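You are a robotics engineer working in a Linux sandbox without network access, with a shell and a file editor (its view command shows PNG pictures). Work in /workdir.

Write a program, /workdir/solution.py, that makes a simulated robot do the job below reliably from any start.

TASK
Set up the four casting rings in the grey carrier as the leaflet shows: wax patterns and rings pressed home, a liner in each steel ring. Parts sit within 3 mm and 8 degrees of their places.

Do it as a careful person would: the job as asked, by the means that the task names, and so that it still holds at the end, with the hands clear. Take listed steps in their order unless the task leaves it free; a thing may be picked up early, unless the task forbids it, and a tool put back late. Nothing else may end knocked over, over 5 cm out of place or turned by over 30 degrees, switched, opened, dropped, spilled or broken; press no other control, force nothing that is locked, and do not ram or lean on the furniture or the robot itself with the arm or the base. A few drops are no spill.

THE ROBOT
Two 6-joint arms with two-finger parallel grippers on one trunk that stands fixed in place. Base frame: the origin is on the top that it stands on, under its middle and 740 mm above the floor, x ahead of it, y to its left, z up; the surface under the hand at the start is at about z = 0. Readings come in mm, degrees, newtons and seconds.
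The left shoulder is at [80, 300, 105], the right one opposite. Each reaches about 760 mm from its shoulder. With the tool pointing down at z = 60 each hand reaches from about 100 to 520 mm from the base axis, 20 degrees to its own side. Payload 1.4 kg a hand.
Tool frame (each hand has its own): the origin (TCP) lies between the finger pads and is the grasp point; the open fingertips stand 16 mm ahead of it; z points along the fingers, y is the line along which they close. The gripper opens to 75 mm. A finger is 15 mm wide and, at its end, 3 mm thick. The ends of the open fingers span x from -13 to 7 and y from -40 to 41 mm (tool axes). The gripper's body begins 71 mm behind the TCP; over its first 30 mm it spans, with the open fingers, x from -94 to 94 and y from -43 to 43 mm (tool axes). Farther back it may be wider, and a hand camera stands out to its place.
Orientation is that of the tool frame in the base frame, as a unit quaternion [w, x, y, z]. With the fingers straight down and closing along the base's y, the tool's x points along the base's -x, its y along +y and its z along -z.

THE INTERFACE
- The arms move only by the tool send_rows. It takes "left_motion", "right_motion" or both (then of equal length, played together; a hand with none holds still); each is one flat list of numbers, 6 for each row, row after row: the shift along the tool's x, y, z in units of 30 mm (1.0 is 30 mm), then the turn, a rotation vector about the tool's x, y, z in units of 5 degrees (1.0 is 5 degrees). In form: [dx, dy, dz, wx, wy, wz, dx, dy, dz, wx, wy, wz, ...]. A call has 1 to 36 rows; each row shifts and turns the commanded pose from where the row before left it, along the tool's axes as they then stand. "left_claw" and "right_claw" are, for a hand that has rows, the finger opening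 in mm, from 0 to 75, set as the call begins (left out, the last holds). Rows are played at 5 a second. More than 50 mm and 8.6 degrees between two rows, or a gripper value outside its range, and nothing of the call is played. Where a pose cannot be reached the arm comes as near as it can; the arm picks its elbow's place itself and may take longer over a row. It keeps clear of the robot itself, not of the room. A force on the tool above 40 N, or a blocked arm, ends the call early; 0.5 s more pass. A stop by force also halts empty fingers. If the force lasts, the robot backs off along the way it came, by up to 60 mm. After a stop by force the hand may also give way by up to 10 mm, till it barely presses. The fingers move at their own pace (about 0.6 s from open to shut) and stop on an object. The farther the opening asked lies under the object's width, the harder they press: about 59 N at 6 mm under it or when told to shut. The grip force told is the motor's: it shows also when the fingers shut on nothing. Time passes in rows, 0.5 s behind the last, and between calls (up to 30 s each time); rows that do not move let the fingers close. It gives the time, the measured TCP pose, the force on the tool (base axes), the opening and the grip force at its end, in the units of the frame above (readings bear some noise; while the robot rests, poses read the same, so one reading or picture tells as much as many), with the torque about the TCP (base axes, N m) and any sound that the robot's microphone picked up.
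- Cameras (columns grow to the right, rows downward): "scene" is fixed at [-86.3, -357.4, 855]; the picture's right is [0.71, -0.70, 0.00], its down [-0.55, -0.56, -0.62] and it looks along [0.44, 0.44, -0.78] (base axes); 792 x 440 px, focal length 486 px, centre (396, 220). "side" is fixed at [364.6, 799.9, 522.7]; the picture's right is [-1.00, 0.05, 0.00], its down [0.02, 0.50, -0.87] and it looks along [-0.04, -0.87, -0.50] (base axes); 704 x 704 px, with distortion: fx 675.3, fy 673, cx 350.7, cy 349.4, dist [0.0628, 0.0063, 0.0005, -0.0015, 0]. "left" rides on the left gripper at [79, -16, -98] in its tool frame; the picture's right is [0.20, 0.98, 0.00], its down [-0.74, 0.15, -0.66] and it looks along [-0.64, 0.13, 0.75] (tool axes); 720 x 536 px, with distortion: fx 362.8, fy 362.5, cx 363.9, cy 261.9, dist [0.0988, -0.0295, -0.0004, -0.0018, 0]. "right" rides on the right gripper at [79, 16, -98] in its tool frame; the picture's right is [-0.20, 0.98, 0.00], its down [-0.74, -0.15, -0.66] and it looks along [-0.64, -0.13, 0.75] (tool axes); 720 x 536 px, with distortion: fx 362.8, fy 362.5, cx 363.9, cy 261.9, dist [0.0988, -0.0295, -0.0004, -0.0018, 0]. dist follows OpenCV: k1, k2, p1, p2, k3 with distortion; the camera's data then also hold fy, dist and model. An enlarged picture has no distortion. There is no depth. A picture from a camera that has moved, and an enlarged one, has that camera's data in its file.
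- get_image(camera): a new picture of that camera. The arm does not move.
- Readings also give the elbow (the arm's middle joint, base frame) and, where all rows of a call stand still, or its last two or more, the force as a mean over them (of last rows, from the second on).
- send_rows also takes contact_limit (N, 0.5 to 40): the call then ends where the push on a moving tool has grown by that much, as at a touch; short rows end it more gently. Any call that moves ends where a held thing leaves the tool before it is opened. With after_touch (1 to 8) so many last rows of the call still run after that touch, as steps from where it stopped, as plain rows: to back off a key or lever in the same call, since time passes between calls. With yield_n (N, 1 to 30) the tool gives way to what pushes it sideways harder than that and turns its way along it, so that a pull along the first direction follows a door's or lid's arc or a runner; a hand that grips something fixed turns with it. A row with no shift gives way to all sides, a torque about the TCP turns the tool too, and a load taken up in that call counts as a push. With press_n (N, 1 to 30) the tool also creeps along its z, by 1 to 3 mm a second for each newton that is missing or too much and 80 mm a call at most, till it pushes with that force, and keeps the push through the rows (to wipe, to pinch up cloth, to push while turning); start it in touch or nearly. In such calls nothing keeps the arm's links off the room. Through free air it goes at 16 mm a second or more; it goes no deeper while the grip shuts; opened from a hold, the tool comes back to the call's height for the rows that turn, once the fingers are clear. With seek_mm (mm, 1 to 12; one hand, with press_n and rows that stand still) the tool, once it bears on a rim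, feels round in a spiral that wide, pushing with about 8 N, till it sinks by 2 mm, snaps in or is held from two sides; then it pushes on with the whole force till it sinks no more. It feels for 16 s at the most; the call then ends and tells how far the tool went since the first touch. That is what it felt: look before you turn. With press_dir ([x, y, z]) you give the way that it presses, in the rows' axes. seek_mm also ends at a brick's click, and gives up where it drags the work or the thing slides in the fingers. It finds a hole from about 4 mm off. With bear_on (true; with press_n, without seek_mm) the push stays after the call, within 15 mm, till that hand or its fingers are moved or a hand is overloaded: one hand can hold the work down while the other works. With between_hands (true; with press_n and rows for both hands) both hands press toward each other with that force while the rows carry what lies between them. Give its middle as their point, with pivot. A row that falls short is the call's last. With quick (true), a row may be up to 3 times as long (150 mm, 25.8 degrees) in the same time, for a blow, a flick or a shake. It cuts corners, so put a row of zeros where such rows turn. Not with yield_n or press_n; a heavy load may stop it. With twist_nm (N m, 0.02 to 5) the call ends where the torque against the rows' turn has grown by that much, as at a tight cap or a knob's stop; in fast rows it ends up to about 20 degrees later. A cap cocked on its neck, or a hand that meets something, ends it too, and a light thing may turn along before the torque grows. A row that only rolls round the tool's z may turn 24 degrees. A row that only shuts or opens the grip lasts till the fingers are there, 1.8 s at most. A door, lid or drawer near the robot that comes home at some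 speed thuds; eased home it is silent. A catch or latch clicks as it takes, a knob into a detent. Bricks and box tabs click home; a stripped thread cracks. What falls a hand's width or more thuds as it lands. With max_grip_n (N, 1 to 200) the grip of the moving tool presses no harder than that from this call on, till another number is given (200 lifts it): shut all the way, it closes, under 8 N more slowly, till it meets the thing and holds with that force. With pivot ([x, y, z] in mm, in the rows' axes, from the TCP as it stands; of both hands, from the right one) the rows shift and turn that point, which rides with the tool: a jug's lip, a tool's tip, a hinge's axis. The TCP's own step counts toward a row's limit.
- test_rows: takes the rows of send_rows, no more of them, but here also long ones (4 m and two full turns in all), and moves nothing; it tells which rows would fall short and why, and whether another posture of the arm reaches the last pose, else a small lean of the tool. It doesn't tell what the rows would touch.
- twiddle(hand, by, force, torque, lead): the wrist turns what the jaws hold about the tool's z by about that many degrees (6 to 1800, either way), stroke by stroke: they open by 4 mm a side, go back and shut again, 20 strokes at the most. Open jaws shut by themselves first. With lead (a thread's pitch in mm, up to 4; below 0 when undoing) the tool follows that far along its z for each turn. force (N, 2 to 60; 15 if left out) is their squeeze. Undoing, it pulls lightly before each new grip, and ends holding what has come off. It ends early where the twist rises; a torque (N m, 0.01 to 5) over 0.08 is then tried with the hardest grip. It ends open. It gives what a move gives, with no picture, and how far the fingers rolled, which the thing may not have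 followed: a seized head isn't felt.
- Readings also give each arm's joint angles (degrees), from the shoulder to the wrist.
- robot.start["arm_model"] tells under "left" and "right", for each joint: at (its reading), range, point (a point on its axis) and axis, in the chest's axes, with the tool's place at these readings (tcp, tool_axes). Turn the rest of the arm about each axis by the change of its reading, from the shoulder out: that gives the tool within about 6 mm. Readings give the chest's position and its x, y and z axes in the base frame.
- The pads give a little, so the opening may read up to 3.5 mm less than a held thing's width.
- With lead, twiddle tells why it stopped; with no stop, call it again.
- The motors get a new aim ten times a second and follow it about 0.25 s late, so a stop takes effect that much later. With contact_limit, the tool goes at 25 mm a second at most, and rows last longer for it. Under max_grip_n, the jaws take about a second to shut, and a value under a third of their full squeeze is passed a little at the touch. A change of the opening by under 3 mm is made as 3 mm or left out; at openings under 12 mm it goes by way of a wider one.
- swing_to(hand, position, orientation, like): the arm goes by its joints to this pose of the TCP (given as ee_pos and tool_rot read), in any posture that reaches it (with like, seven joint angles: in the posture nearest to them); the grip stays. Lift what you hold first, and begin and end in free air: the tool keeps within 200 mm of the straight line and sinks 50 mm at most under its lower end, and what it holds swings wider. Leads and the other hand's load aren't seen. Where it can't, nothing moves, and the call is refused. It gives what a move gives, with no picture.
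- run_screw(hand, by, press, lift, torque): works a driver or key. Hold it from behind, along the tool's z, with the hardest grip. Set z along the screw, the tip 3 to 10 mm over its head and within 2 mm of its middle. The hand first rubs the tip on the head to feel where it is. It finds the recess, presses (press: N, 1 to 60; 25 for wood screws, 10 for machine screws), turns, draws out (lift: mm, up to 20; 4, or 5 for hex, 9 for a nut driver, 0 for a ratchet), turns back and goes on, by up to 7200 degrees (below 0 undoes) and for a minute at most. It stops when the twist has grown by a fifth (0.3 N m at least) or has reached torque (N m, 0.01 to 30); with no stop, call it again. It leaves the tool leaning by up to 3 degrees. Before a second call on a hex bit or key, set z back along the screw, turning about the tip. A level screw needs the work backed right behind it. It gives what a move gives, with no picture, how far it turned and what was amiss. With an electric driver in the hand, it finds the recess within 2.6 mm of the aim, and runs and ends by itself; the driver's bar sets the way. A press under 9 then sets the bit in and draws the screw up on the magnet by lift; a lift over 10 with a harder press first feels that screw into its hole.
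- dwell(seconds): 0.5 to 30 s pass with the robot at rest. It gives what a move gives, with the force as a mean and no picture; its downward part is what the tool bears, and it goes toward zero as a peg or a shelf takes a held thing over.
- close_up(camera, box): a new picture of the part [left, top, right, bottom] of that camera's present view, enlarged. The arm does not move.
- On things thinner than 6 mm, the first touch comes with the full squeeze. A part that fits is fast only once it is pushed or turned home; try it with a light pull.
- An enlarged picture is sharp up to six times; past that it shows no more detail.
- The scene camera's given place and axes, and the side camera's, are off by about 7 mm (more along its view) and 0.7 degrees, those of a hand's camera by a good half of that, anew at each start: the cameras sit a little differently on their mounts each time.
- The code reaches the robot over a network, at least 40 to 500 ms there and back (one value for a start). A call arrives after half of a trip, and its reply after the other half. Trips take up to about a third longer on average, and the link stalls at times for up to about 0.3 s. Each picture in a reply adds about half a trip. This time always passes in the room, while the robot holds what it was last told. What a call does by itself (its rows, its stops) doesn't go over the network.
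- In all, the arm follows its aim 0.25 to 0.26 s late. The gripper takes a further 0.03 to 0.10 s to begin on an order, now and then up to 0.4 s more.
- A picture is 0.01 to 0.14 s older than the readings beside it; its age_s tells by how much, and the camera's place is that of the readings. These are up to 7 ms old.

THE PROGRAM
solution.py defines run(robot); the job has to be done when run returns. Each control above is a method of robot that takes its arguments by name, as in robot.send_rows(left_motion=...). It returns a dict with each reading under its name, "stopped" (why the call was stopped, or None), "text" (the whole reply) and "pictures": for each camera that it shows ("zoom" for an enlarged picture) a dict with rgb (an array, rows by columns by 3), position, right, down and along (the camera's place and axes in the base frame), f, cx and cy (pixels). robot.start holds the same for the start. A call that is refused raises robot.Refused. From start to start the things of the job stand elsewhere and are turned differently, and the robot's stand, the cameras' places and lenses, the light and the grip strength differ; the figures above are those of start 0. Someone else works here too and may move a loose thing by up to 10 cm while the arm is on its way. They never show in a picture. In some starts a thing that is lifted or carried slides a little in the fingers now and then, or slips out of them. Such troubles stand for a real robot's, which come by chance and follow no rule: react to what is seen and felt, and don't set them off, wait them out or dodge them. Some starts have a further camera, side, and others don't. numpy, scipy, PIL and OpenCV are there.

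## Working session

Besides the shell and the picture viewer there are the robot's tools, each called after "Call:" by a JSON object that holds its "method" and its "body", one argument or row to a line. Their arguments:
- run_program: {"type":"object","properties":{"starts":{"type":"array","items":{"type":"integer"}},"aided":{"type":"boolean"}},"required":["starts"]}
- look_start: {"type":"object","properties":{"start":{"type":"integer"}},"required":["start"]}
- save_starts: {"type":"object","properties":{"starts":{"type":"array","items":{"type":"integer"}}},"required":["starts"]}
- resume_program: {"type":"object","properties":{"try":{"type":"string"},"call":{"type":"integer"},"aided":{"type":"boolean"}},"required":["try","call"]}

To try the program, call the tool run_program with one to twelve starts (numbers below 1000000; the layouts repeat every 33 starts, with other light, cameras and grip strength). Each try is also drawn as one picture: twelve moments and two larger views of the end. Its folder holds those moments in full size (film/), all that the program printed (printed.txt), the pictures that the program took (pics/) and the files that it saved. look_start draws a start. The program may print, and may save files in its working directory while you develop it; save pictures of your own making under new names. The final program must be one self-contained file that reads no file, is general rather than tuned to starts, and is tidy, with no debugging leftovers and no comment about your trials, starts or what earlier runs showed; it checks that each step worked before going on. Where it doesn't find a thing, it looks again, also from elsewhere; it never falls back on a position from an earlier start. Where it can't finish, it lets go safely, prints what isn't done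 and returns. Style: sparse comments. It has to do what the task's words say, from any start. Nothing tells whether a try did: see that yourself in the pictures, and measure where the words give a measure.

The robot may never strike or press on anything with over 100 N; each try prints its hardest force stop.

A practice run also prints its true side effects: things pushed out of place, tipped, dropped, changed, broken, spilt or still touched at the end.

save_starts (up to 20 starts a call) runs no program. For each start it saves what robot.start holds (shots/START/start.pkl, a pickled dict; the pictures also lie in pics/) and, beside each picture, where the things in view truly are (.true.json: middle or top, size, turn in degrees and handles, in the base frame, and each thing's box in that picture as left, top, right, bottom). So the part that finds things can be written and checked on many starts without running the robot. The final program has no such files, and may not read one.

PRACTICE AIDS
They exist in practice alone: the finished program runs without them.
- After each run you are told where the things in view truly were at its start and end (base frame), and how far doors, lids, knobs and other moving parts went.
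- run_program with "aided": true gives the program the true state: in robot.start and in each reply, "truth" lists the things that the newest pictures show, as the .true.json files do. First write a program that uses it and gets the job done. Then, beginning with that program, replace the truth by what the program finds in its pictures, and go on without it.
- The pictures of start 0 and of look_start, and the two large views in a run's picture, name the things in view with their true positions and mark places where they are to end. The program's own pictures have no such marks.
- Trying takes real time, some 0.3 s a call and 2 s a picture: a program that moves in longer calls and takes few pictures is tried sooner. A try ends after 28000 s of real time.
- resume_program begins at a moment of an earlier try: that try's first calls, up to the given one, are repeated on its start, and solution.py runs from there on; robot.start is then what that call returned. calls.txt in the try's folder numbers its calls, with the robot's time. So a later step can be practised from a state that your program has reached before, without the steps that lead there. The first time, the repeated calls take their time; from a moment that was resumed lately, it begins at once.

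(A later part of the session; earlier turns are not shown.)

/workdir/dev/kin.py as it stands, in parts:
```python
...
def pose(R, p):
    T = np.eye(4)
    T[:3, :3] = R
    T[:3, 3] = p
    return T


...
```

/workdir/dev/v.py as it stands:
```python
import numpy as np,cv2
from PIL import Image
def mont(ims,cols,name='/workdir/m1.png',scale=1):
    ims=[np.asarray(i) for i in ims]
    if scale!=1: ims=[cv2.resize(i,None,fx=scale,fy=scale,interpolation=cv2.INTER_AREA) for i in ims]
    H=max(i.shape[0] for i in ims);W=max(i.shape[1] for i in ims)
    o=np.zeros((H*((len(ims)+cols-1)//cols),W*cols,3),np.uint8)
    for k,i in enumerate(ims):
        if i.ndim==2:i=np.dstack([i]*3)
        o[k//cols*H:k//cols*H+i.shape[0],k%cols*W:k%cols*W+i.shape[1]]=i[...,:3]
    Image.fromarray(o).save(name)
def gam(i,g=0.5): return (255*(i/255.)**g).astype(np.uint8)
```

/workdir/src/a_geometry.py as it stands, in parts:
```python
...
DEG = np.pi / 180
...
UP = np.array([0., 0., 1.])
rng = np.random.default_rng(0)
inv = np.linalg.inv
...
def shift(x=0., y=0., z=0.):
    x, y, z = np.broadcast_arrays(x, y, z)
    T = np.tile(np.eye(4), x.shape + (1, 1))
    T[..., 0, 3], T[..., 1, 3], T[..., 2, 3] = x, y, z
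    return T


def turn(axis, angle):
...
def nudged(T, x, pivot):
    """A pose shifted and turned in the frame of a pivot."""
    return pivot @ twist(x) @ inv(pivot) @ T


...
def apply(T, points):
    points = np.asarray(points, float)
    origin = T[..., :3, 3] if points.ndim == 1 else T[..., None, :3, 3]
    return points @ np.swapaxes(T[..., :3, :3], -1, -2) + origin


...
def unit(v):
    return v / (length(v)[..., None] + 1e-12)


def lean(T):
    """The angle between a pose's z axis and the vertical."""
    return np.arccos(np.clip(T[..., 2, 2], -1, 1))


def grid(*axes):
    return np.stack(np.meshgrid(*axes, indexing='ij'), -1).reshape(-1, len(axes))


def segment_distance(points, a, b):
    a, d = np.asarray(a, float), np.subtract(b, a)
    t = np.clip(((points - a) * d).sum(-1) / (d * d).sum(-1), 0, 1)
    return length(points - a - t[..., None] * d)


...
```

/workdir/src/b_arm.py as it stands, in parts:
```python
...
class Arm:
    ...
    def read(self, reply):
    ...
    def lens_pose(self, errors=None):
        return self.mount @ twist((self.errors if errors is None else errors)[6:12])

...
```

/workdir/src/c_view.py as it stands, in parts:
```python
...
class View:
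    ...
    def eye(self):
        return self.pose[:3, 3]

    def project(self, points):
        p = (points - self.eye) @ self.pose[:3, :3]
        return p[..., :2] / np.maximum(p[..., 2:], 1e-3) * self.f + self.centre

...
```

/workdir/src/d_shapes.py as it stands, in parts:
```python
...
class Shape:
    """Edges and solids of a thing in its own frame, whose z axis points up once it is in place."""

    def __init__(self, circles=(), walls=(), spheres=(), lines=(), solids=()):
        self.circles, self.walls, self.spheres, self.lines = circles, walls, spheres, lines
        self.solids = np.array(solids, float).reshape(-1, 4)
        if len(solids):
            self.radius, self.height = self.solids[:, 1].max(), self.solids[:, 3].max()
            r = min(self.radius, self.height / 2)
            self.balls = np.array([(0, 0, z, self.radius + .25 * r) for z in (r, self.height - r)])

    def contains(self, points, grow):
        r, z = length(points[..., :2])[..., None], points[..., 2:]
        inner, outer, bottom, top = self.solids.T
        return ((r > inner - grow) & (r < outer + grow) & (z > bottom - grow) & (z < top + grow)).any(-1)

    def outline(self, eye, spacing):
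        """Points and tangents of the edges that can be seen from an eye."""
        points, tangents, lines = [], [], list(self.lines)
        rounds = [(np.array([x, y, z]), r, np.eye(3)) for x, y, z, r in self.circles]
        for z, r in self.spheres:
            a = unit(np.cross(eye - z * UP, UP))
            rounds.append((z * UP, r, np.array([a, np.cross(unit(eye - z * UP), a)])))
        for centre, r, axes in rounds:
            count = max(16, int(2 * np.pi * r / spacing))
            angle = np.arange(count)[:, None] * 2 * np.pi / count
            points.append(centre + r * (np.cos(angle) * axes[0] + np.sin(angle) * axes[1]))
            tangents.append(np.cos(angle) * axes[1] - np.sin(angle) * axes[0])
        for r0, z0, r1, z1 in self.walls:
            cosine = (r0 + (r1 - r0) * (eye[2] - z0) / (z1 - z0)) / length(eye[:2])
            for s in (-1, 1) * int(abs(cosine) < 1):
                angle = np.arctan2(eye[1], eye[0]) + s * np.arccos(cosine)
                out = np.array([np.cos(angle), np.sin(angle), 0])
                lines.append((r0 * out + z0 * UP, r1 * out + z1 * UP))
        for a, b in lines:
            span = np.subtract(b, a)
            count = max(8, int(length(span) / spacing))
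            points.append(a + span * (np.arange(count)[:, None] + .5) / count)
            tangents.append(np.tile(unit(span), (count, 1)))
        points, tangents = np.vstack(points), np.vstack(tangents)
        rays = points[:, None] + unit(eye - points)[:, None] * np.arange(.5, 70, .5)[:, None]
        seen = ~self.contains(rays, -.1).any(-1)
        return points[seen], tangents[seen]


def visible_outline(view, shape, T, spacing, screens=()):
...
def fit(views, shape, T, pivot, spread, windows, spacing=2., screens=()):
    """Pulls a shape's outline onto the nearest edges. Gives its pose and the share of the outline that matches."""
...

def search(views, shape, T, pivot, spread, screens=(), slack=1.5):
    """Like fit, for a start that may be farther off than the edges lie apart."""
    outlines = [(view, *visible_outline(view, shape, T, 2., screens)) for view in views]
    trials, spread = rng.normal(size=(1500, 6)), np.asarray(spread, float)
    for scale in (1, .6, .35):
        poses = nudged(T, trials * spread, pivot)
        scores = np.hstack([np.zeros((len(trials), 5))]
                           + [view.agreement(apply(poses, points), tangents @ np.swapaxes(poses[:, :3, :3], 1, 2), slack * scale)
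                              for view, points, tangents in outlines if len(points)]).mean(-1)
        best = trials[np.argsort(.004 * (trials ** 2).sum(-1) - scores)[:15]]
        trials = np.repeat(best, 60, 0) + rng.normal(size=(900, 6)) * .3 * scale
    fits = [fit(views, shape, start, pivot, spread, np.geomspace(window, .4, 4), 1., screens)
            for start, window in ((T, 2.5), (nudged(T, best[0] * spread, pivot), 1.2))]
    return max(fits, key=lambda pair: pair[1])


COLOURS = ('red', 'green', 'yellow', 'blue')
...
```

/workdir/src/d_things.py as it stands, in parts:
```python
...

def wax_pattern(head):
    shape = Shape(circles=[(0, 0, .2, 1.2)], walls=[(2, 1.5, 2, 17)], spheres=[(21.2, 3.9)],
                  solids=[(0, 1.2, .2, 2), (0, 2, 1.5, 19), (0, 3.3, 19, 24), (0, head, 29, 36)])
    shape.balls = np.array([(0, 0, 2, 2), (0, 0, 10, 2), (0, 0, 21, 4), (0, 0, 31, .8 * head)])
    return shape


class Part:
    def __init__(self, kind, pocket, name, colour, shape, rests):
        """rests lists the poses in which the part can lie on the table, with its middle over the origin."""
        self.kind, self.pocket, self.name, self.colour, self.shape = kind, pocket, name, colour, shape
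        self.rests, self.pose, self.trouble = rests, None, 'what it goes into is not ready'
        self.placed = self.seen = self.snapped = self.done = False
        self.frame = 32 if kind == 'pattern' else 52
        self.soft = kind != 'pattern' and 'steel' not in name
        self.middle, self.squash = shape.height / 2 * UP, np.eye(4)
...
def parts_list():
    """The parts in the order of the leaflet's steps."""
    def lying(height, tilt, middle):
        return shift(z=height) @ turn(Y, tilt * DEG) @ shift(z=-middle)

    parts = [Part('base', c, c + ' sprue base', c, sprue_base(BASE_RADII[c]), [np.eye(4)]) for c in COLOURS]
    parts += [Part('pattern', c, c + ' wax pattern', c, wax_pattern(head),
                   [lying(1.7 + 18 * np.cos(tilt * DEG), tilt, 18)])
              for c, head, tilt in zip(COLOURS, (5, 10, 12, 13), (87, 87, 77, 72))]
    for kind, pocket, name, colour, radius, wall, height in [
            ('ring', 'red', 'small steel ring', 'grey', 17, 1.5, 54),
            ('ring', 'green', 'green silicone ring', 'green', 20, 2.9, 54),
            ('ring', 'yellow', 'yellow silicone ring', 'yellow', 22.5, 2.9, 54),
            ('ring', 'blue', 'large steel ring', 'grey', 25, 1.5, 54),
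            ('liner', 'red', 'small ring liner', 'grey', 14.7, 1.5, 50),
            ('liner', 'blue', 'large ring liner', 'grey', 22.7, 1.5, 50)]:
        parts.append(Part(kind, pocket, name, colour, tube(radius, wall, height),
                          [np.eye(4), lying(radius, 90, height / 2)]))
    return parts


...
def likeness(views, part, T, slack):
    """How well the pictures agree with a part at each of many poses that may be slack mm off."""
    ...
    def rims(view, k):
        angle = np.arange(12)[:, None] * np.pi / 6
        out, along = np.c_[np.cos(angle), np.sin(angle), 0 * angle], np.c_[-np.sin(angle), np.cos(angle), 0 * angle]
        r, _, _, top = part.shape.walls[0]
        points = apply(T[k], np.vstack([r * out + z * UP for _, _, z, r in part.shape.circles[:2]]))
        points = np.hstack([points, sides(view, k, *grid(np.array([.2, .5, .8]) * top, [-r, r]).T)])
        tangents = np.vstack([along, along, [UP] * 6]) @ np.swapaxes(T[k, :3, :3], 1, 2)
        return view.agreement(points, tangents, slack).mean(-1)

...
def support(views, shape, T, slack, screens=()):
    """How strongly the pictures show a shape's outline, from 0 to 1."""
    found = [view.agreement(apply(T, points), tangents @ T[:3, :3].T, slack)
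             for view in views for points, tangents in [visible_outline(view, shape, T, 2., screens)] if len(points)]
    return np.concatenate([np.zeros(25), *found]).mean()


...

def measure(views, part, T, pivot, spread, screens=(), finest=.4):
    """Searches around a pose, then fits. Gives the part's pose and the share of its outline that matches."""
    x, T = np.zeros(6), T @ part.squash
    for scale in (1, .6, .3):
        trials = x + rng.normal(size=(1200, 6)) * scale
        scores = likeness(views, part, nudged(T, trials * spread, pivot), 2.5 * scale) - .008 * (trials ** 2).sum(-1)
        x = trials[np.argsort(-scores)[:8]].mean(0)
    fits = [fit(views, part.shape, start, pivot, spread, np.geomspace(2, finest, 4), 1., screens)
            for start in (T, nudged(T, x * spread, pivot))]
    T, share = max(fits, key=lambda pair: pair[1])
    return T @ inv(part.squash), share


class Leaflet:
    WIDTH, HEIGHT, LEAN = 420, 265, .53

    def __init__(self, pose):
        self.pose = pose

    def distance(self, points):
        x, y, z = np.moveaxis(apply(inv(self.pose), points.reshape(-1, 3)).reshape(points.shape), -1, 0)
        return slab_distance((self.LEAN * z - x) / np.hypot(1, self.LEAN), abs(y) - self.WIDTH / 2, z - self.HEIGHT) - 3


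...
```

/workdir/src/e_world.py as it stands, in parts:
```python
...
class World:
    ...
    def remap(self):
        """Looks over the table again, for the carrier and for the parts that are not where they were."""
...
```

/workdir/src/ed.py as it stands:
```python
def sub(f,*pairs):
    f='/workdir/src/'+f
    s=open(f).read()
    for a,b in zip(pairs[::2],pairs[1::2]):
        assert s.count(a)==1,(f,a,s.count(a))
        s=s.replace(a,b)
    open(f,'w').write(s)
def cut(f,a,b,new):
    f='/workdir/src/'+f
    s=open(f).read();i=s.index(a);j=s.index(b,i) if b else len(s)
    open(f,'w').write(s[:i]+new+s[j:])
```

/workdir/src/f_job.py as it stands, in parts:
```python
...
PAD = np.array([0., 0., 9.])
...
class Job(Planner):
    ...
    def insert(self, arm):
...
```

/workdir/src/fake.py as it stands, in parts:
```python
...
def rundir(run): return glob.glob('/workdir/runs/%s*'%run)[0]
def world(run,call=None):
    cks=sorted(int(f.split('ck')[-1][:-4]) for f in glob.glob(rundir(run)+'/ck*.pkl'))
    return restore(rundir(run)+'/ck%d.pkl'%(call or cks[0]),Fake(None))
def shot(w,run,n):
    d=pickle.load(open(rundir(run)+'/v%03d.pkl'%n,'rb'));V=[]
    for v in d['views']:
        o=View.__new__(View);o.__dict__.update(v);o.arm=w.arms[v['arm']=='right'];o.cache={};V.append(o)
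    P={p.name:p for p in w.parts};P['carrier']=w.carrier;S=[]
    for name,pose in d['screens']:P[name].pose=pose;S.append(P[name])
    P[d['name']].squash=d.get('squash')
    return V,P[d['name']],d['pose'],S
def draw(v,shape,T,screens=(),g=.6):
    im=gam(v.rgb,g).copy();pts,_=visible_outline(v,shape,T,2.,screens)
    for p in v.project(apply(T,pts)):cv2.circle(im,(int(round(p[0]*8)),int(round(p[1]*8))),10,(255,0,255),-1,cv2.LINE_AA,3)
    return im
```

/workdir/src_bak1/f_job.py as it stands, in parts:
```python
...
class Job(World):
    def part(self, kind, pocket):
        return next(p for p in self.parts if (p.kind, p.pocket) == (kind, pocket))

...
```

```bash
cd /workdir; cat > t1.py <<'E'
exec(open('/workdir/src/fake.py').read())
ims=[]
for run,n in [('027_start1',55),('027_start0',57),('027_start0',81),('027_start1',152),('027_start1',126),('027_start0',87),('027_start0',127),('027_start1',148),('027_start1',163)]:
    w=world(run);V,p,T,S=shot(w,run,n)
    for v in V:
        c=apply(T,[0,0,27]);d=unit(v.eye-c);ax=T[:3,2];up=unit(ax-d*(ax@d));rt=np.cross(up,d)
        s=12;g=grid(np.arange(15,-15,-1/s),np.arange(-15,15,1/s))
        px=v.project(c+g[:,:1]*up+g[:,1:]*rt).reshape(30*s,30*s,2).astype(np.float32)
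        im=gam(cv2.remap(v.rgb,px,None,cv2.INTER_CUBIC),.6).copy()
        for k in range(0,30*s,5*s):
            im[k,::3]=255;im[::3,k]=255
        cv2.putText(im,'%s %d %.0f'%(run[-1],n,np.arccos(ax@d)/DEG),(4,16),0,.55,(0,0,0),2)
        ims.append(im)
mont(ims,5,scale=.85)
E
python3 t1.py
```

```text
(no output)
```

View /workdir/m1.png

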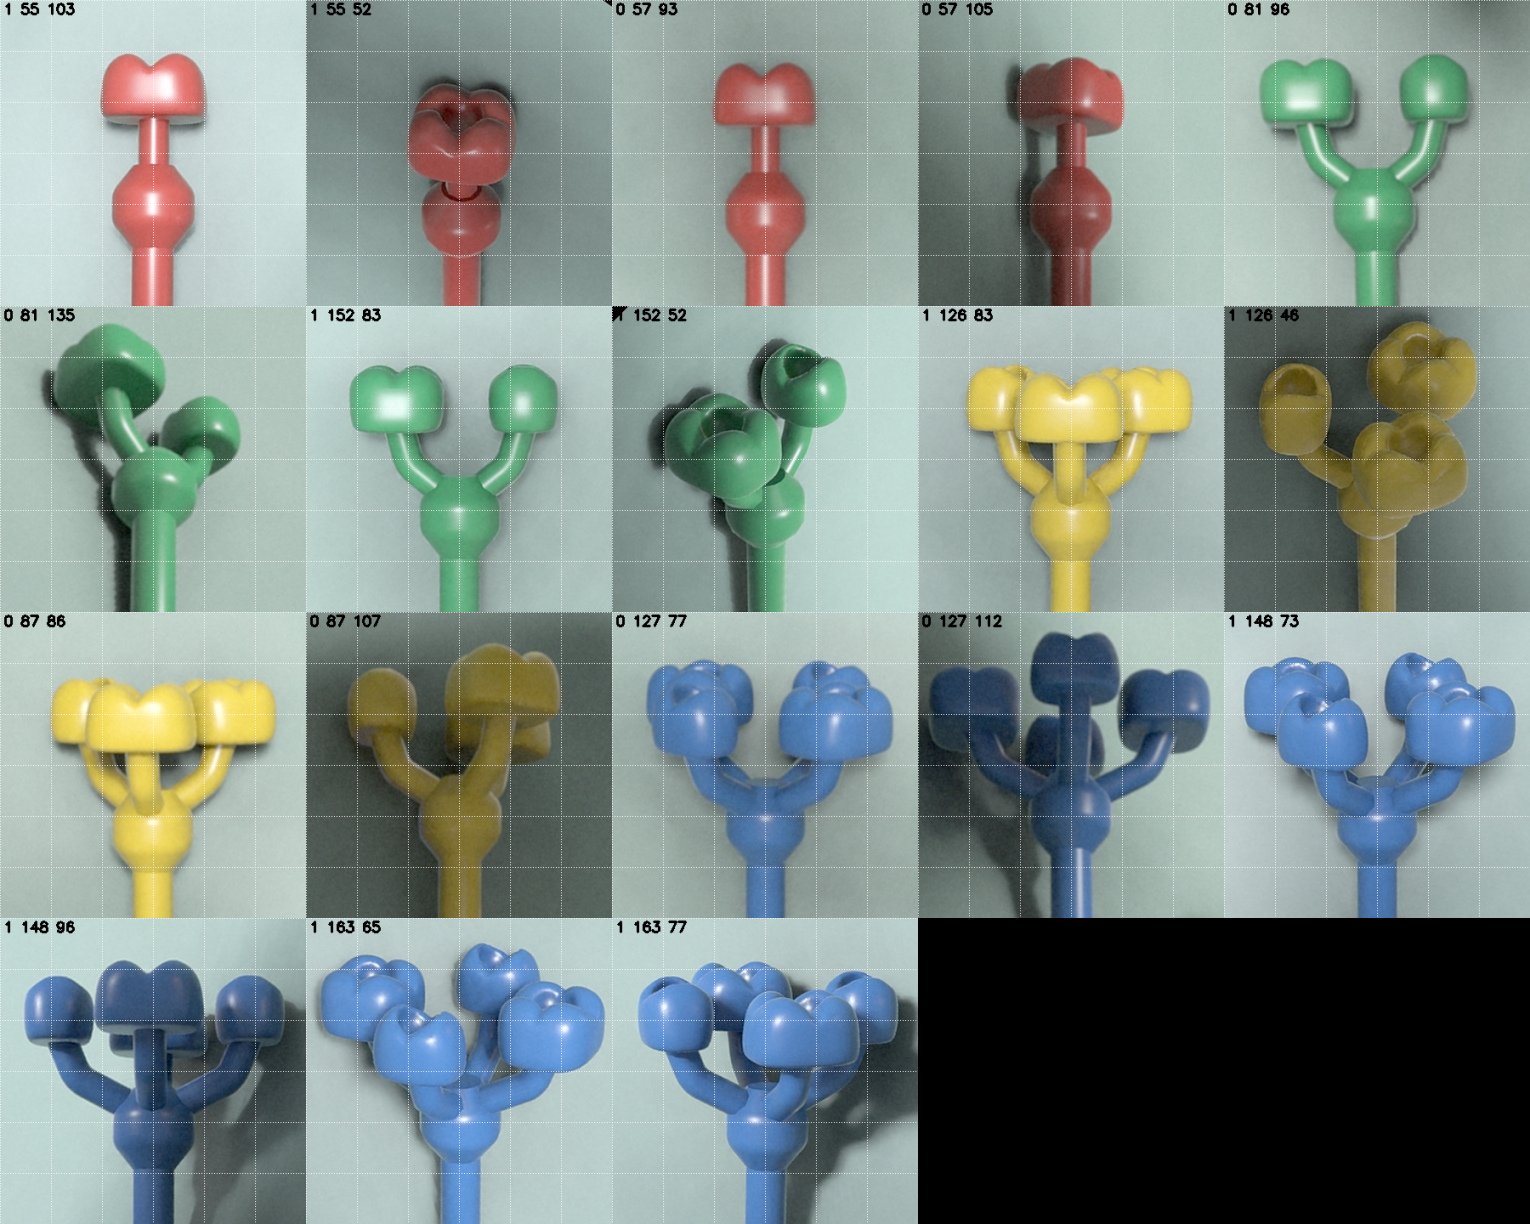

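```bash
cd /workdir; cp -r src src_bak2; cat src/ed.py; cat > e1.py <<'E'
import sys;sys.path.insert(0,'/workdir/src')
from ed import *
import os;os.chdir('/workdir/src')
sub('d_shapes.py','''    def __init__(self, circles=(), walls=(), spheres=(), lines=(), solids=()):
        self.circles, self.walls, self.spheres, self.lines = circles, walls, spheres, lines
''','''    def __init__(self, circles=(), walls=(), lumps=(), lines=(), solids=()):
        """A lump is a superellipsoid: its pose, half sizes and exponent."""
        self.circles, self.walls, self.lumps, self.lines = circles, walls, lumps, lines
''','''        return ((r > inner - grow) & (r < outer + grow) & (z > bottom - grow) & (z < top + grow)).any(-1)
''','''        inside = ((r > inner - grow) & (r < outer + grow) & (z > bottom - grow) & (z < top + grow)).any(-1)
        for T, half, power in self.lumps:
            inside |= (abs((points - T[:3, 3]) @ T[:3, :3] / (half + grow)) ** power).sum(-1) < 1
        return inside
''','''        rounds = [(np.array([x, y, z]), r, np.eye(3)) for x, y, z, r in self.circles]
        for z, r in self.spheres:
            a = unit(np.cross(eye - z * UP, UP))
            rounds.append((z * UP, r, np.array([a, np.cross(unit(eye - z * UP), a)])))
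        for centre, r, axes in rounds:
            count = max(16, int(2 * np.pi * r / spacing))
            angle = np.arange(count)[:, None] * 2 * np.pi / count
            points.append(centre + r * (np.cos(angle) * axes[0] + np.sin(angle) * axes[1]))
            tangents.append(np.cos(angle) * axes[1] - np.sin(angle) * axes[0])
''','''        for *centre, r in self.circles:
            out, along = spokes(max(16, int(2 * np.pi * r / spacing)))
            points.append(centre + r * out)
            tangents.append(along)
        for T, half, power in self.lumps:
            sight = unit(eye - T[:3, 3])
            across = unit(np.cross(sight, UP))
            out, along = spokes(24) @ np.array([across, np.cross(sight, across), sight])
            p = out @ T[:3, :3] * half
            p = np.sign(p) * abs(p) ** (1 / (power - 1))
            points.append(apply(T, half * p / np.linalg.norm(p, power, -1, True)))
            tangents.append(along)
''')
sub('a_geometry.py','''def segment_distance(''','''def spokes(count):
    """Directions all round the z axis, and the tangents there."""
    return np.moveaxis(turn(Z, np.arange(count) * 2 * np.pi / count)[:, :3, :2], -1, 0)


def segment_distance(''')
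cut('d_things.py','def wax_pattern(head):','class Part:','''def wax_pattern(count, spread):
    """A stem with a ball, and large and small crowns in turn around it."""
    crowns = [(turn(Z, k * 2 * np.pi / count) @ shift(spread, 0, CZ), np.array(CS[k % 2]), CP)
              for k in range(count)]
    shape = Shape(circles=[(0, 0, .2, 1.2)], walls=[(2, 1.5, 2, 17)], solids=[(0, 1.2, .2, 2), (0, 2, 1.5, 19)],
                  lumps=crowns + [(shift(z=21.2), np.array([3.9, 3.9, 4.1]), 1.9)])
    shape.radius, shape.height = spread + 4.5, 36
    shape.balls = np.array([(0, 0, 2, 2), (0, 0, 10, 2), (0, 0, 21, 4)] + [(*T[:3, 3], 4.5) for T, _, _ in crowns])
    return shape


CZ, CS, CP = 32.7, [(4.5, 5, 3.2), (3.3, 4.3, 3.2)], 3


''')
sub('d_things.py','''wax_pattern(head),''','''wax_pattern(count, spread),''','''for c, head, tilt in zip(COLOURS, (5, 10, 12, 13), (87, 87, 77, 72))]''','''for c, count, spread, tilt in zip(COLOURS, (1, 2, 3, 4), (0, 6.2, 7.7, 9.3), (87, 87, 77, 72))]''',
'''        angle = np.arange(12)[:, None] * np.pi / 6
        out, along = np.c_[np.cos(angle), np.sin(angle), 0 * angle], np.c_[-np.sin(angle), np.cos(angle), 0 * angle]
''','''        out, along = spokes(12)
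''')
E
python3 e1.py; cat > t2.py <<'E'
exec(open('/workdir/src/fake.py').read())
import time
data=[]
def spin_scan(V,p,T,S=()):
    sp=np.arange(0,360,10)*DEG
    sc=[support(V,p.shape,T@turn(Z,s),1.,S) for s in sp]
    return T@turn(Z,sp[np.argmax(sc)]),sc
ims=[]
for run,n in [('027_start1',55),('027_start0',57),('027_start0',81),('027_start1',152),('027_start1',126),('027_start0',87),('027_start0',127),('027_start1',148),('027_start1',163)]:
    w=world(run);V,p,T,S=shot(w,run,n)
    t=time.time();T,sc=spin_scan(V,p,T)
    T,sh=fit(V,p.shape,T,shift(*apply(T,[0,0,18])),[2,2,2,.15,.15,.15],np.geomspace(2,.6,4),1.)
    print(run,n,p.name,sh,lean(T)/DEG,apply(T,[0,0,0]),np.round(sc,1)[::2],time.time()-t)
    for v in V:
        c=apply(T,[0,0,27]);d=unit(v.eye-c);ax=T[:3,2];up=unit(ax-d*(ax@d));rt=np.cross(up,d)
        s=12;g=grid(np.arange(15,-15,-1/s),np.arange(-15,15,1/s))
        px=v.project(c+g[:,:1]*up+g[:,1:]*rt).reshape(30*s,30*s,2).astype(np.float32)
        im=gam(cv2.remap(v.rgb,px,None,cv2.INTER_CUBIC),.6).copy()
        P=apply(T,visible_outline(v,p.shape,T,1.)[0]);r=P-v.eye;P=v.eye+r*((c-v.eye)@d/(r@d))[:,None]
        for q in P: cv2.circle(im,(int(((q-c)@rt+15)*s),int((15-(q-c)@up)*s)),2,(0,0,0),-1)
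        ims.append(im)
mont(ims,5,scale=.85)
E
python3 t2.py
```

```text
def sub(f,*pairs):
    f='/workdir/src/'+f
    s=open(f).read()
    for a,b in zip(pairs[::2],pairs[1::2]):
        assert s.count(a)==1,(f,a,s.count(a))
        s=s.replace(a,b)
    open(f,'w').write(s)
def cut(f,a,b,new):
    f='/workdir/src/'+f
    s=open(f).read();i=s.index(a);j=s.index(b,i) if b else len(s)
    open(f,'w').write(s[:i]+new+s[j:])
027_start1 55 red wax pattern 0.5852272727272727 94.54832053122351 [309.54 192.48   3.73] [0.6 0.6 0.6 0.6 0.6 0.6 0.6 0.6 0.6 0.6 0.6 0.6 0.6 0.6 0.6 0.6 0.6 0.6] 0.3484158515930176
027_start0 57 red wax pattern 0.8103448275862069 87.92575068977528 [364.99 294.22   3.61] [0.6 0.6 0.6 0.6 0.6 0.6 0.6 0.6 0.6 0.6 0.6 0.6 0.6 0.6 0.6 0.6 0.6 0.6] 0.30268239974975586
027_start0 81 green wax pattern 0.6636771300448431 88.20603383831374 [295.59 234.42   2.76] [0.2 0.2 0.3 0.5 0.5 0.6 0.5 0.4 0.3 0.2 0.2 0.3 0.4 0.5 0.5 0.4 0.4 0.3] 0.38269472122192383
027_start1 152 green wax pattern 0.7641509433962265 86.15509687805312 [349.56 -51.33   3.62] [0.2 0.3 0.4 0.5 0.6 0.6 0.5 0.3 0.2 0.2 0.3 0.4 0.4 0.5 0.5 0.4 0.4 0.2] 0.40755701065063477
027_start1 126 yellow wax pattern 0.8319327731092437 76.09834431668583 [229.77 171.56   2.27] [0.3 0.3 0.4 0.5 0.3 0.2 0.3 0.4 0.4 0.4 0.3 0.3 0.3 0.3 0.5 0.5 0.3 0.3] 0.5458483695983887
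027_start0 87 yellow wax pattern 0.757085020242915 76.71903821231633 [247.13 132.28   2.82] [0.3 0.4 0.4 0.4 0.4 0.3 0.3 0.4 0.4 0.4 0.4 0.3 0.3 0.4 0.4 0.5 0.4 0.4] 0.5251584053039551
027_start0 127 blue wax pattern 0.7674418604651163 71.61701875167732 [429.39 286.34   1.59] [0.2 0.3 0.5 0.3 0.2 0.2 0.4 0.4 0.3 0.2 0.3 0.5 0.3 0.2 0.2 0.4 0.4 0.3] 0.6147871017456055
027_start1 148 blue wax pattern 0.7465753424657534 71.76708870772227 [253.28 344.54   1.88] [0.2 0.2 0.3 0.4 0.3 0.2 0.2 0.4 0.3 0.2 0.2 0.3 0.4 0.3 0.2 0.2 0.4 0.3] 0.6434805393218994
027_start1 163 blue wax pattern 0.7048611111111112 71.67285366170147 [252.87 344.3    0.71] [0.3 0.3 0.3 0.5 0.3 0.2 0.3 0.4 0.3 0.3 0.3 0.3 0.5 0.3 0.2 0.3 0.4 0.3] 0.5750408172607422
```

View /workdir/m1.png

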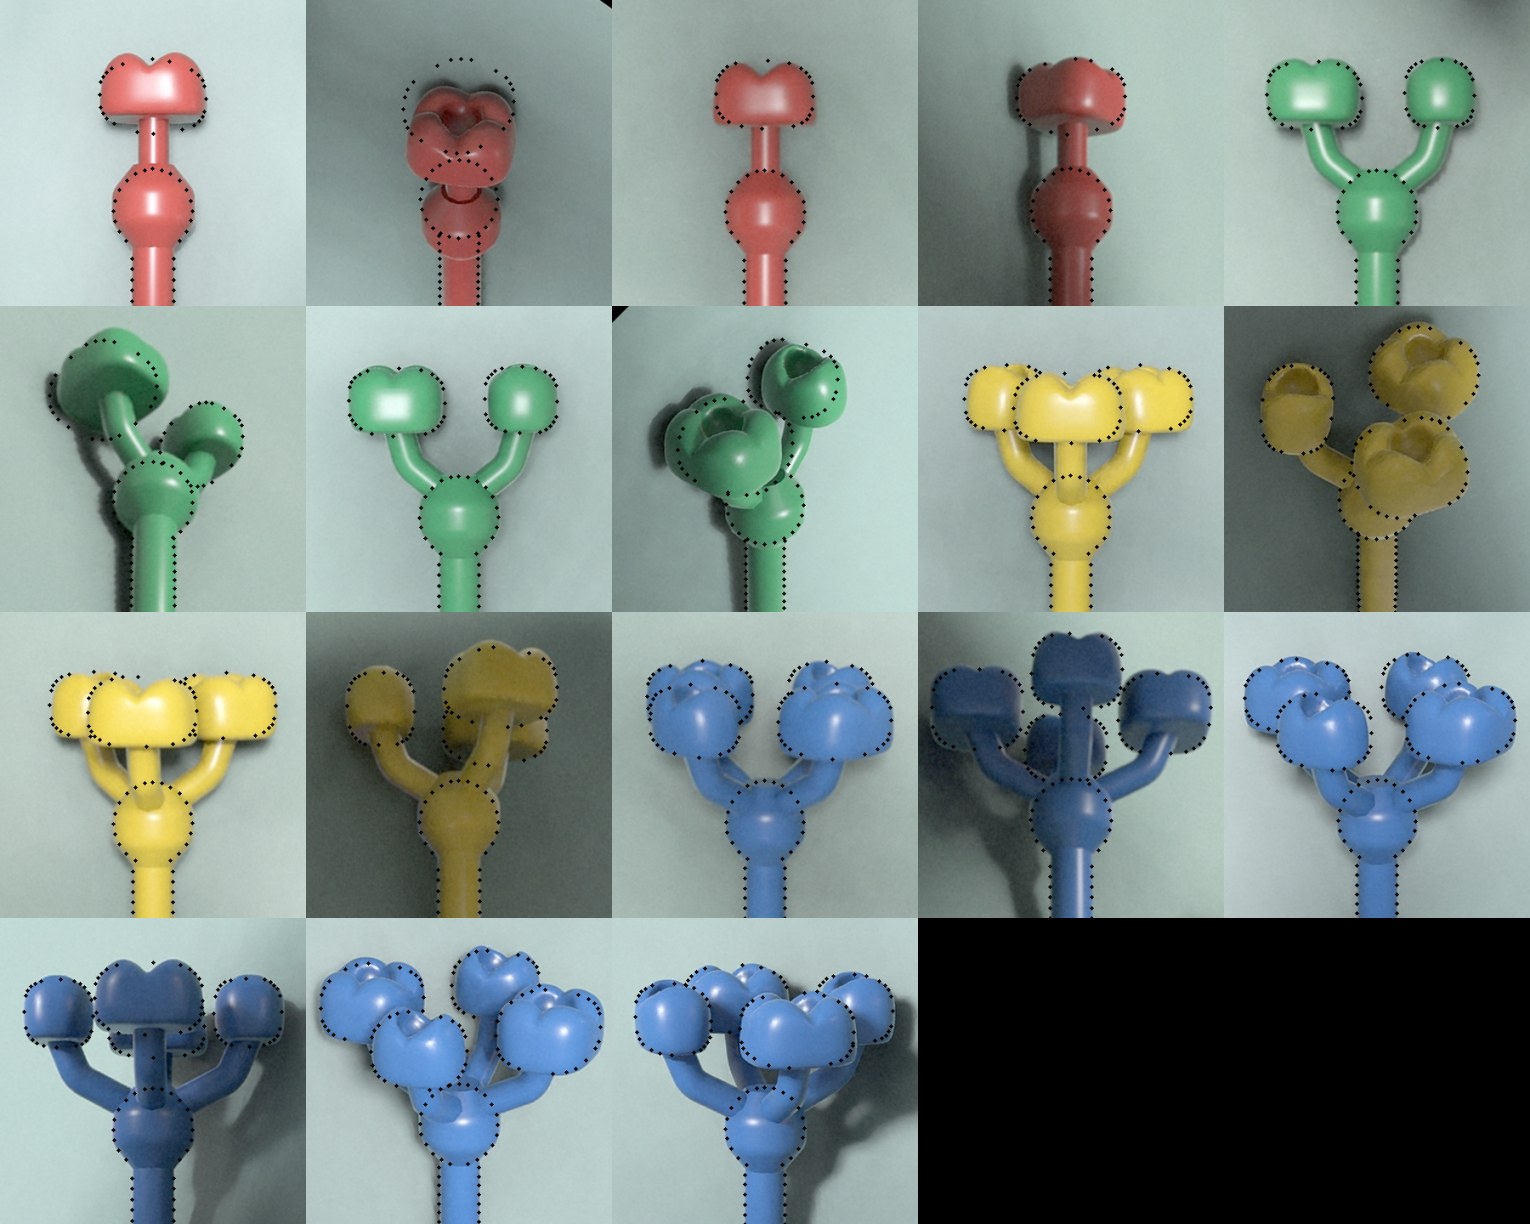

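```bash
cd /workdir; cat > e1.py <<'E'
import sys;sys.path.insert(0,'/workdir/src')
from ed import *
cut('d_things.py','def measure(','class Leaflet:','''def best_spin(views, part, T, screens=()):
    """The pose turned about the part's own axis so that its crowns agree with the pictures."""
    poses = T @ turn(Z, np.arange(0, 360 if part.kind == 'pattern' else 1, 10) * DEG)
    return max(poses, key=lambda pose: support(views, part.shape, pose, 1.3, screens))


def measure(views, part, spread, screens):
    """Finds a part on the table from a rough pose. Gives its pose and the share of its outline that matches."""
    x, pivot = np.zeros(6), shift(*part.centre)
    for scale in (1, .6, .3):
        trials = x + rng.normal(size=(1200, 6)) * scale
        scores = likeness(views, part, nudged(part.pose, trials * spread, pivot), 2.5 * scale) - .008 * (trials ** 2).sum(-1)
        x = trials[np.argsort(-scores)[:8]].mean(0)
    T = best_spin(views, part, nudged(part.pose, x * spread, pivot), screens)
    T, _ = search(views, part.shape, T, shift(*apply(T, part.middle)), spread / 2, screens, finest=1.)
    return search(views, part.shape, best_spin(views, part, T, screens), shift(*apply(T, part.middle)), spread / 3, screens, 1., 1.)


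''')
sub('d_shapes.py','screens=(), slack=1.5):','screens=(), slack=1.5, finest=.4):','np.geomspace(window, .4, 4)','np.geomspace(window, finest, 4)')
E
python3 e1.py; cat > t3.py <<'E'
exec(open('/workdir/src/fake.py').read())
import time,re
for run in sys.argv[1:]:
  w=world(run)
  for l in open(rundir(run)+'/log.txt'):
    m=re.search(r'#(\d+) inspect share ([\d.]+)',l)
    if not m: continue
    V,p,T,S=shot(w,run,int(m[1]))
    if p.kind!='pattern':continue
    out=[]
    t=time.time()
    for k in range(2):
        yaw=np.arctan2(T[1,2],T[0,2])
        p.pose=shift(*apply(T,p.middle)[:2]+rng.normal(size=2)*2)@turn(Z,yaw+rng.normal()*.1)@p.rests[0]
        P,sh=measure(V,p,np.array([4,4,2,.25,.25,.2]),[])
        out.append('%.2f lean %.0f spin %4.0f z %.1f d%s'%(sh,lean(P)/DEG,np.arctan2(P[2,1],-P[2,0])/DEG,P[2,3],apply(P,p.middle)-apply(T,p.middle)))
    print(m[1],p.pocket,m[2],'%.0f'%(lean(T)/DEG),*out,'%.1f'%(time.time()-t),sep=' | ')
E
python3 t3.py 027_start0 > o0.txt & python3 t3.py 027_start1 > o1.txt; wait; cat o0.txt o1.txt
```

```text
57 | red | 0.92 | 88 | 0.89 lean 88 spin  -56 z 3.6 d[-0.03 -0.05 -0.05] | 0.89 lean 87 spin  105 z 3.5 d[-0.05 -0.03  0.01] | 1.7
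78 | green | 0.71 | 88 | 0.86 lean 87 spin   99 z 3.6 d[-0.52 -0.64  0.74] | 0.72 lean 91 spin  132 z 3.7 d[ 0.28  0.12 -0.36] | 2.3
81 | green | 0.85 | 89 | 0.87 lean 87 spin   94 z 2.6 d[ 0.32 -0.15  0.5 ] | 0.87 lean 87 spin   94 z 2.6 d[ 0.32 -0.16  0.49] | 2.2
84 | yellow | 0.68 | 78 | 0.73 lean 77 spin  -65 z 2.1 d[-1.72 -0.79 -0.14] | 0.73 lean 77 spin  -65 z 2.1 d[-1.72 -0.79 -0.14] | 2.8
87 | yellow | 0.79 | 78 | 0.86 lean 77 spin  -65 z 2.8 d[-0.48 -0.22  0.06] | 0.86 lean 77 spin  -65 z 2.8 d[-0.47 -0.22  0.07] | 2.7
127 | blue | 0.87 | 71 | 0.83 lean 72 spin -129 z 1.6 d[-0.01  0.03 -0.04] | 0.83 lean 72 spin -129 z 1.6 d[-0.01  0.03 -0.04] | 3.4
128 | green | 0.90 | 87 | 0.91 lean 86 spin   94 z 3.5 d[0.   0.05 0.07] | 0.91 lean 86 spin   92 z 3.5 d[-0.    0.08  0.08] | 2.3
131 | green | 0.64 | 86 | 0.61 lean 86 spin   92 z 3.2 d[ 0.03  0.05 -0.11] | 0.62 lean 87 spin   92 z 3.2 d[ 0.06  0.05 -0.14] | 2.3
139 | blue | 0.87 | 69 | 0.83 lean 72 spin -128 z 1.5 d[0.07 0.05 0.06] | 0.83 lean 72 spin   52 z 1.4 d[0.09 0.05 0.02] | 3.6
140 | green | 0.76 | 87 | 0.79 lean 86 spin   94 z 2.0 d[-0.1   0.4   1.82] | 0.78 lean 86 spin   96 z 1.9 d[-0.06  0.42  1.74] | 2.2
148 | blue | 0.88 | 68 | 0.80 lean 71 spin -128 z 0.7 d[ 0.37  0.01 -0.68] | 0.80 lean 71 spin -128 z 0.6 d[ 0.36  0.02 -0.74] | 3.8
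149 | green | 0.77 | 94 | 0.73 lean 82 spin   94 z 1.7 d[ 0.07 -0.11  1.92] | 0.74 lean 82 spin   93 z 1.5 d[ 0.09 -0.04  1.79] | 2.4
157 | blue | 0.79 | 71 | 0.64 lean 74 spin  152 z 2.2 d[ 0.33  0.08 -0.52] | 0.64 lean 75 spin  152 z 2.3 d[ 0.36  0.06 -0.53] | 3.8
158 | green | 0.73 | 87 | 0.77 lean 87 spin   84 z 2.4 d[-0.27  0.04 -1.78] | 0.75 lean 90 spin   78 z 3.0 d[-0.31  0.04 -1.91] | 2.3
166 | blue | 0.80 | 72 | 0.71 lean 71 spin -129 z 1.1 d[-0.33  0.02  0.1 ] | 0.71 lean 71 spin -129 z 1.1 d[-0.34  0.02  0.1 ] | 3.5
167 | green | 0.84 | 86 | 0.74 lean 89 spin   95 z 4.2 d[ 0.3   0.01 -0.24] | 0.77 lean 86 spin   90 z 1.1 d[ 0.44  0.13 -2.55] | 2.2
175 | blue | 0.89 | 71 | 0.79 lean 72 spin  -30 z 1.0 d[ 0.05 -0.12 -0.  ] | 0.85 lean 72 spin   51 z 1.0 d[ 0.02 -0.02 -0.05] | 3.5
176 | green | 0.84 | 88 | 0.80 lean 86 spin   96 z 1.8 d[0.07 0.01 0.22] | 0.80 lean 86 spin   96 z 1.9 d[0.08 0.   0.22] | 2.0
184 | blue | 0.80 | 68 | 0.63 lean 70 spin -128 z 0.9 d[-0.95 -0.03 -0.01] | 0.63 lean 71 spin   51 z 1.0 d[-1.13 -0.07  0.06] | 3.2
55 | red | 0.81 | 94 | 0.82 lean 87 spin   74 z 3.7 d[-0.22 -0.04  2.07] | 0.83 lean 87 spin   78 z 3.7 d[-0.24 -0.04  2.14] | 1.7
120 | green | 0.85 | 87 | 0.77 lean 83 spin   98 z 2.1 d[-0.04 -0.24  0.88] | 0.83 lean 88 spin  101 z 2.6 d[-0.08 -0.01 -0.12] | 2.2
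123 | green | 0.86 | 86 | 0.83 lean 92 spin   96 z 3.4 d[ 0.02  0.17 -1.91] | 0.88 lean 87 spin   95 z 3.5 d[-0.08  0.01 -0.14] | 2.2
126 | yellow | 0.96 | 76 | 0.90 lean 76 spin  -67 z 2.3 d[ 0.03 -0.03 -0.12] | 0.90 lean 76 spin  -66 z 2.4 d[ 0.03 -0.01 -0.13] | 2.6
129 | yellow | 0.94 | 74 | 0.87 lean 76 spin  -67 z 2.6 d[ 0.14  0.1  -1.25] | 0.86 lean 77 spin  -66 z 2.5 d[ 0.17  0.11 -1.31] | 2.7
148 | blue | 0.89 | 72 | 0.85 lean 72 spin   52 z 1.9 d[ 0.04  0.02 -0.04] | 0.85 lean 72 spin -128 z 1.9 d[ 0.04  0.02 -0.04] | 3.5
150 | red | 0.63 | 86 | 0.89 lean 87 spin  -95 z 3.6 d[ 1.06  4.93 -3.47] | 0.90 lean 87 spin    5 z 3.5 d[ 1.07  5.02 -3.54] | 1.8
152 | green | 0.97 | 86 | 0.84 lean 88 spin   85 z 3.8 d[ 0.05 -0.09 -0.37] | 0.84 lean 88 spin   84 z 3.8 d[ 0.06 -0.09 -0.38] | 2.3
155 | green | 0.94 | 83 | 0.88 lean 86 spin   95 z 2.7 d[-0.19 -0.31  0.5 ] | 0.89 lean 86 spin   95 z 2.7 d[-0.18 -0.3   0.49] | 2.2
163 | blue | 0.82 | 71 | 0.81 lean 71 spin   51 z 0.6 d[-0.2  -0.14 -0.01] | 0.80 lean 72 spin -129 z 0.7 d[-0.2  -0.15 -0.  ] | 3.5
182 | red | 0.70 | 85 | 0.87 lean 88 spin  160 z 2.5 d[-0.19  2.02 -0.75] | 0.90 lean 88 spin  -18 z 2.5 d[-0.19  2.02 -0.73] | 1.7
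185 | red | 0.91 | 87 | 0.83 lean 87 spin  178 z 3.3 d[-0.02 -0.01  0.06] | 0.83 lean 86 spin   -0 z 3.3 d[-0.02 -0.01  0.08] | 1.6
203 | green | 0.70 | 86 | 0.75 lean 89 spin  120 z 2.1 d[-0.45  0.34 -0.91] | 0.74 lean 89 spin  120 z 2.0 d[-0.39  0.31 -0.85] | 2.3
216 | green | 0.81 | 85 | 0.75 lean 88 spin   84 z 2.5 d[-0.33 -0.13 -0.47] | 0.76 lean 88 spin   84 z 2.5 d[-0.31 -0.12 -0.47] | 2.4
229 | green | 0.77 | 86 | 0.67 lean 88 spin  100 z 3.2 d[ 0.02 -0.05 -0.63] | 0.67 lean 88 spin  101 z 3.2 d[ 0.02 -0.05 -0.63] | 2.4
242 | green | 0.85 | 86 | 0.88 lean 86 spin   94 z 3.3 d[-0.01  0.09  0.07] | 0.85 lean 85 spin   98 z 3.3 d[-0.01  0.16  0.24] | 2.2
255 | green | 0.92 | 85 | 0.86 lean 85 spin   95 z 3.2 d[-0.02  0.16  0.01] | 0.78 lean 85 spin  103 z 3.2 d[0.04 0.19 0.19] | 2.2
```

```bash
cd /workdir; cat > t4.py <<'E'
exec(open('/workdir/src/fake.py').read())
import time,re
run=sys.argv[1];w=world(run);ims=[]
for n in map(int,sys.argv[2:]):
    V,p,T,S=shot(w,run,n)
    tool=V[0].pose@inv(V[0].arm.lens_pose())
    T=T@p.squash
    t=time.time()
    if p.kind=='pattern':
        # as taken: spin by the way it lay
        T=best_spin(V,p,T,S)
    out=[]
    for k in range(4):
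        T0=nudged(T,rng.normal(size=6)*[1.5,.7,1.5,.02,.06,.02]*(k>0),tool@shift(*PAD))
        found=[search(V,p.shape,T0,tool@shift(*PAD),np.array([1.5,1.5,1.5,.02,.04,.02])*d,S,sl) for d,sl in ((1,1.2),(np.array([3,1,3,2,4,2]),2.5))]
        P,sh=max(found,key=lambda f:f[1])
        out.append('%.2f %.2f %s'%(found[0][1],found[1][1],np.round(P[:3,3]-T[:3,3],1)))
    print(n,p.name[:8],*out,'%.1f'%(time.time()-t),sep=' | ')
    ims+=[draw(v,p.shape,P,S)[60:480,120:600] if 0 else cv2.resize(draw(v,p.shape,P,S),(720,540)) for v in V]
mont(ims,4,scale=.52)
E
python3 t4.py 027_start1 57 59 62 65 68 77 92 125; cp m1.png m2.png;  python3 t4.py 027_start0 83 89 94 100 121 222 225
```

```text
57 | red wax  | 0.73 0.77 [-0.9 -2.   3. ] | 0.76 0.67 [2.9 3.  3.6] | 0.80 0.81 [-1.1  1.7 -1.8] | 0.68 0.71 [ 0.4  1.  -3.6] | 0.7
59 | red wax  | 0.70 0.67 [-0.4 -1.8 -1.7] | 0.75 0.80 [-0.4  0.3  3.8] | 0.58 0.62 [-2.4  3.8 -3.1] | 0.50 0.00 [-5.   5.   3.1] | 0.6
62 | red wax  | 0.63 0.80 [-3.4  3.6 -5.9] | 0.79 0.77 [-3.4  3.7 -5.8] | 0.78 0.80 [-3.5  3.7 -5.8] | 0.59 0.82 [-3.   3.4 -6.1] | 1.5
65 | red wax  | 0.58 0.59 [-0.5  0.4  0.2] | 0.75 0.74 [-0.8  0.7 -6.8] | 0.52 0.55 [ 0.7 -0.6  3.5] | 0.53 0.52 [-1.   1.2 -0.2] | 1.5
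68 | red wax  | 0.64 0.61 [-2.5  1.5  4. ] | 0.62 0.60 [-1.3  1.6 -7. ] | 0.68 0.60 [-2.1  1.4  3. ] | 0.65 0.62 [-1.3  0.8  2.3] | 1.5
77 | red wax  | 0.65 0.68 [-0.7 -0.  -5.8] | 0.64 0.68 [-0.2 -0.1 -6.2] | 0.59 0.59 [1.2 2.1 3.9] | 0.68 0.66 [-0.8  0.1 -6.3] | 1.6
92 | red wax  | 0.69 0.64 [-0.4  0.1  0.2] | 0.59 0.59 [ 2.2 -1.7 -0.1] | 0.69 0.67 [ 0.6 -0.3  1.1] | 0.63 0.66 [-1.9  0.5 -2.6] | 1.6
125 | green wa | 0.48 0.72 [-2.4 -0.5 -0.6] | 0.64 0.66 [-2.2 -1.  -1.4] | 0.43 0.72 [ -6.1   5.2 -15.6] | 0.54 0.60 [ -3.2   3.6 -16.1] | 1.2
83 | green wa | 0.86 0.80 [0.1 0.4 1.1] | 0.84 0.79 [0.1 1.1 1. ] | 0.74 0.76 [ 0.3  3.  -0.6] | 0.85 0.58 [0.3 1.5 0.2] | 1.2
89 | yellow w | 0.69 0.66 [-0.1 -0.1  1. ] | 0.74 0.74 [ 0.  -0.1  0.6] | 0.71 0.71 [-0.1 -0.1  0.7] | 0.65 0.67 [ 0.3  0.5 -2.4] | 1.5
94 | yellow w | 0.68 0.74 [-0.1 -0.2  0.1] | 0.67 0.71 [-0.1 -0.1  0.2] | 0.73 0.73 [-0.1 -0.1  0.1] | 0.70 0.68 [-0.2 -0.2  0.1] | 2.8
100 | yellow w | 0.55 0.52 [ 0.1 -0.3  0. ] | 0.57 0.62 [ 3.8 -3.7  0.4] | 0.57 0.51 [ 3.1 -2.5 -0.1] | 0.53 0.54 [-0.3 -0.   0.2] | 2.6
121 | yellow w | 0.57 0.64 [ 1.7 -1.6 -0.4] | 0.55 0.65 [ 1.8 -1.6 -0.4] | 0.65 0.67 [ 1.6 -1.3 -0.7] | 0.64 0.66 [ 1.7 -1.6 -0.4] | 2.7
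222 | small ri | 0.82 0.84 [-0.   0.1  0. ] | 0.82 0.83 [-0.1  0.1  0. ] | 0.81 0.84 [-0.   0.1  0. ] | 0.82 0.84 [-0.   0.1 -0. ] | 2.4
225 | small ri | 0.87 0.86 [ 0.  -0.1  4.7] | 0.86 0.59 [ 0.  -0.1  4.7] | 0.88 0.86 [ 0.  -0.1  4.7] | 0.59 0.85 [ 0.  -0.1  4.7] | 2.4
```

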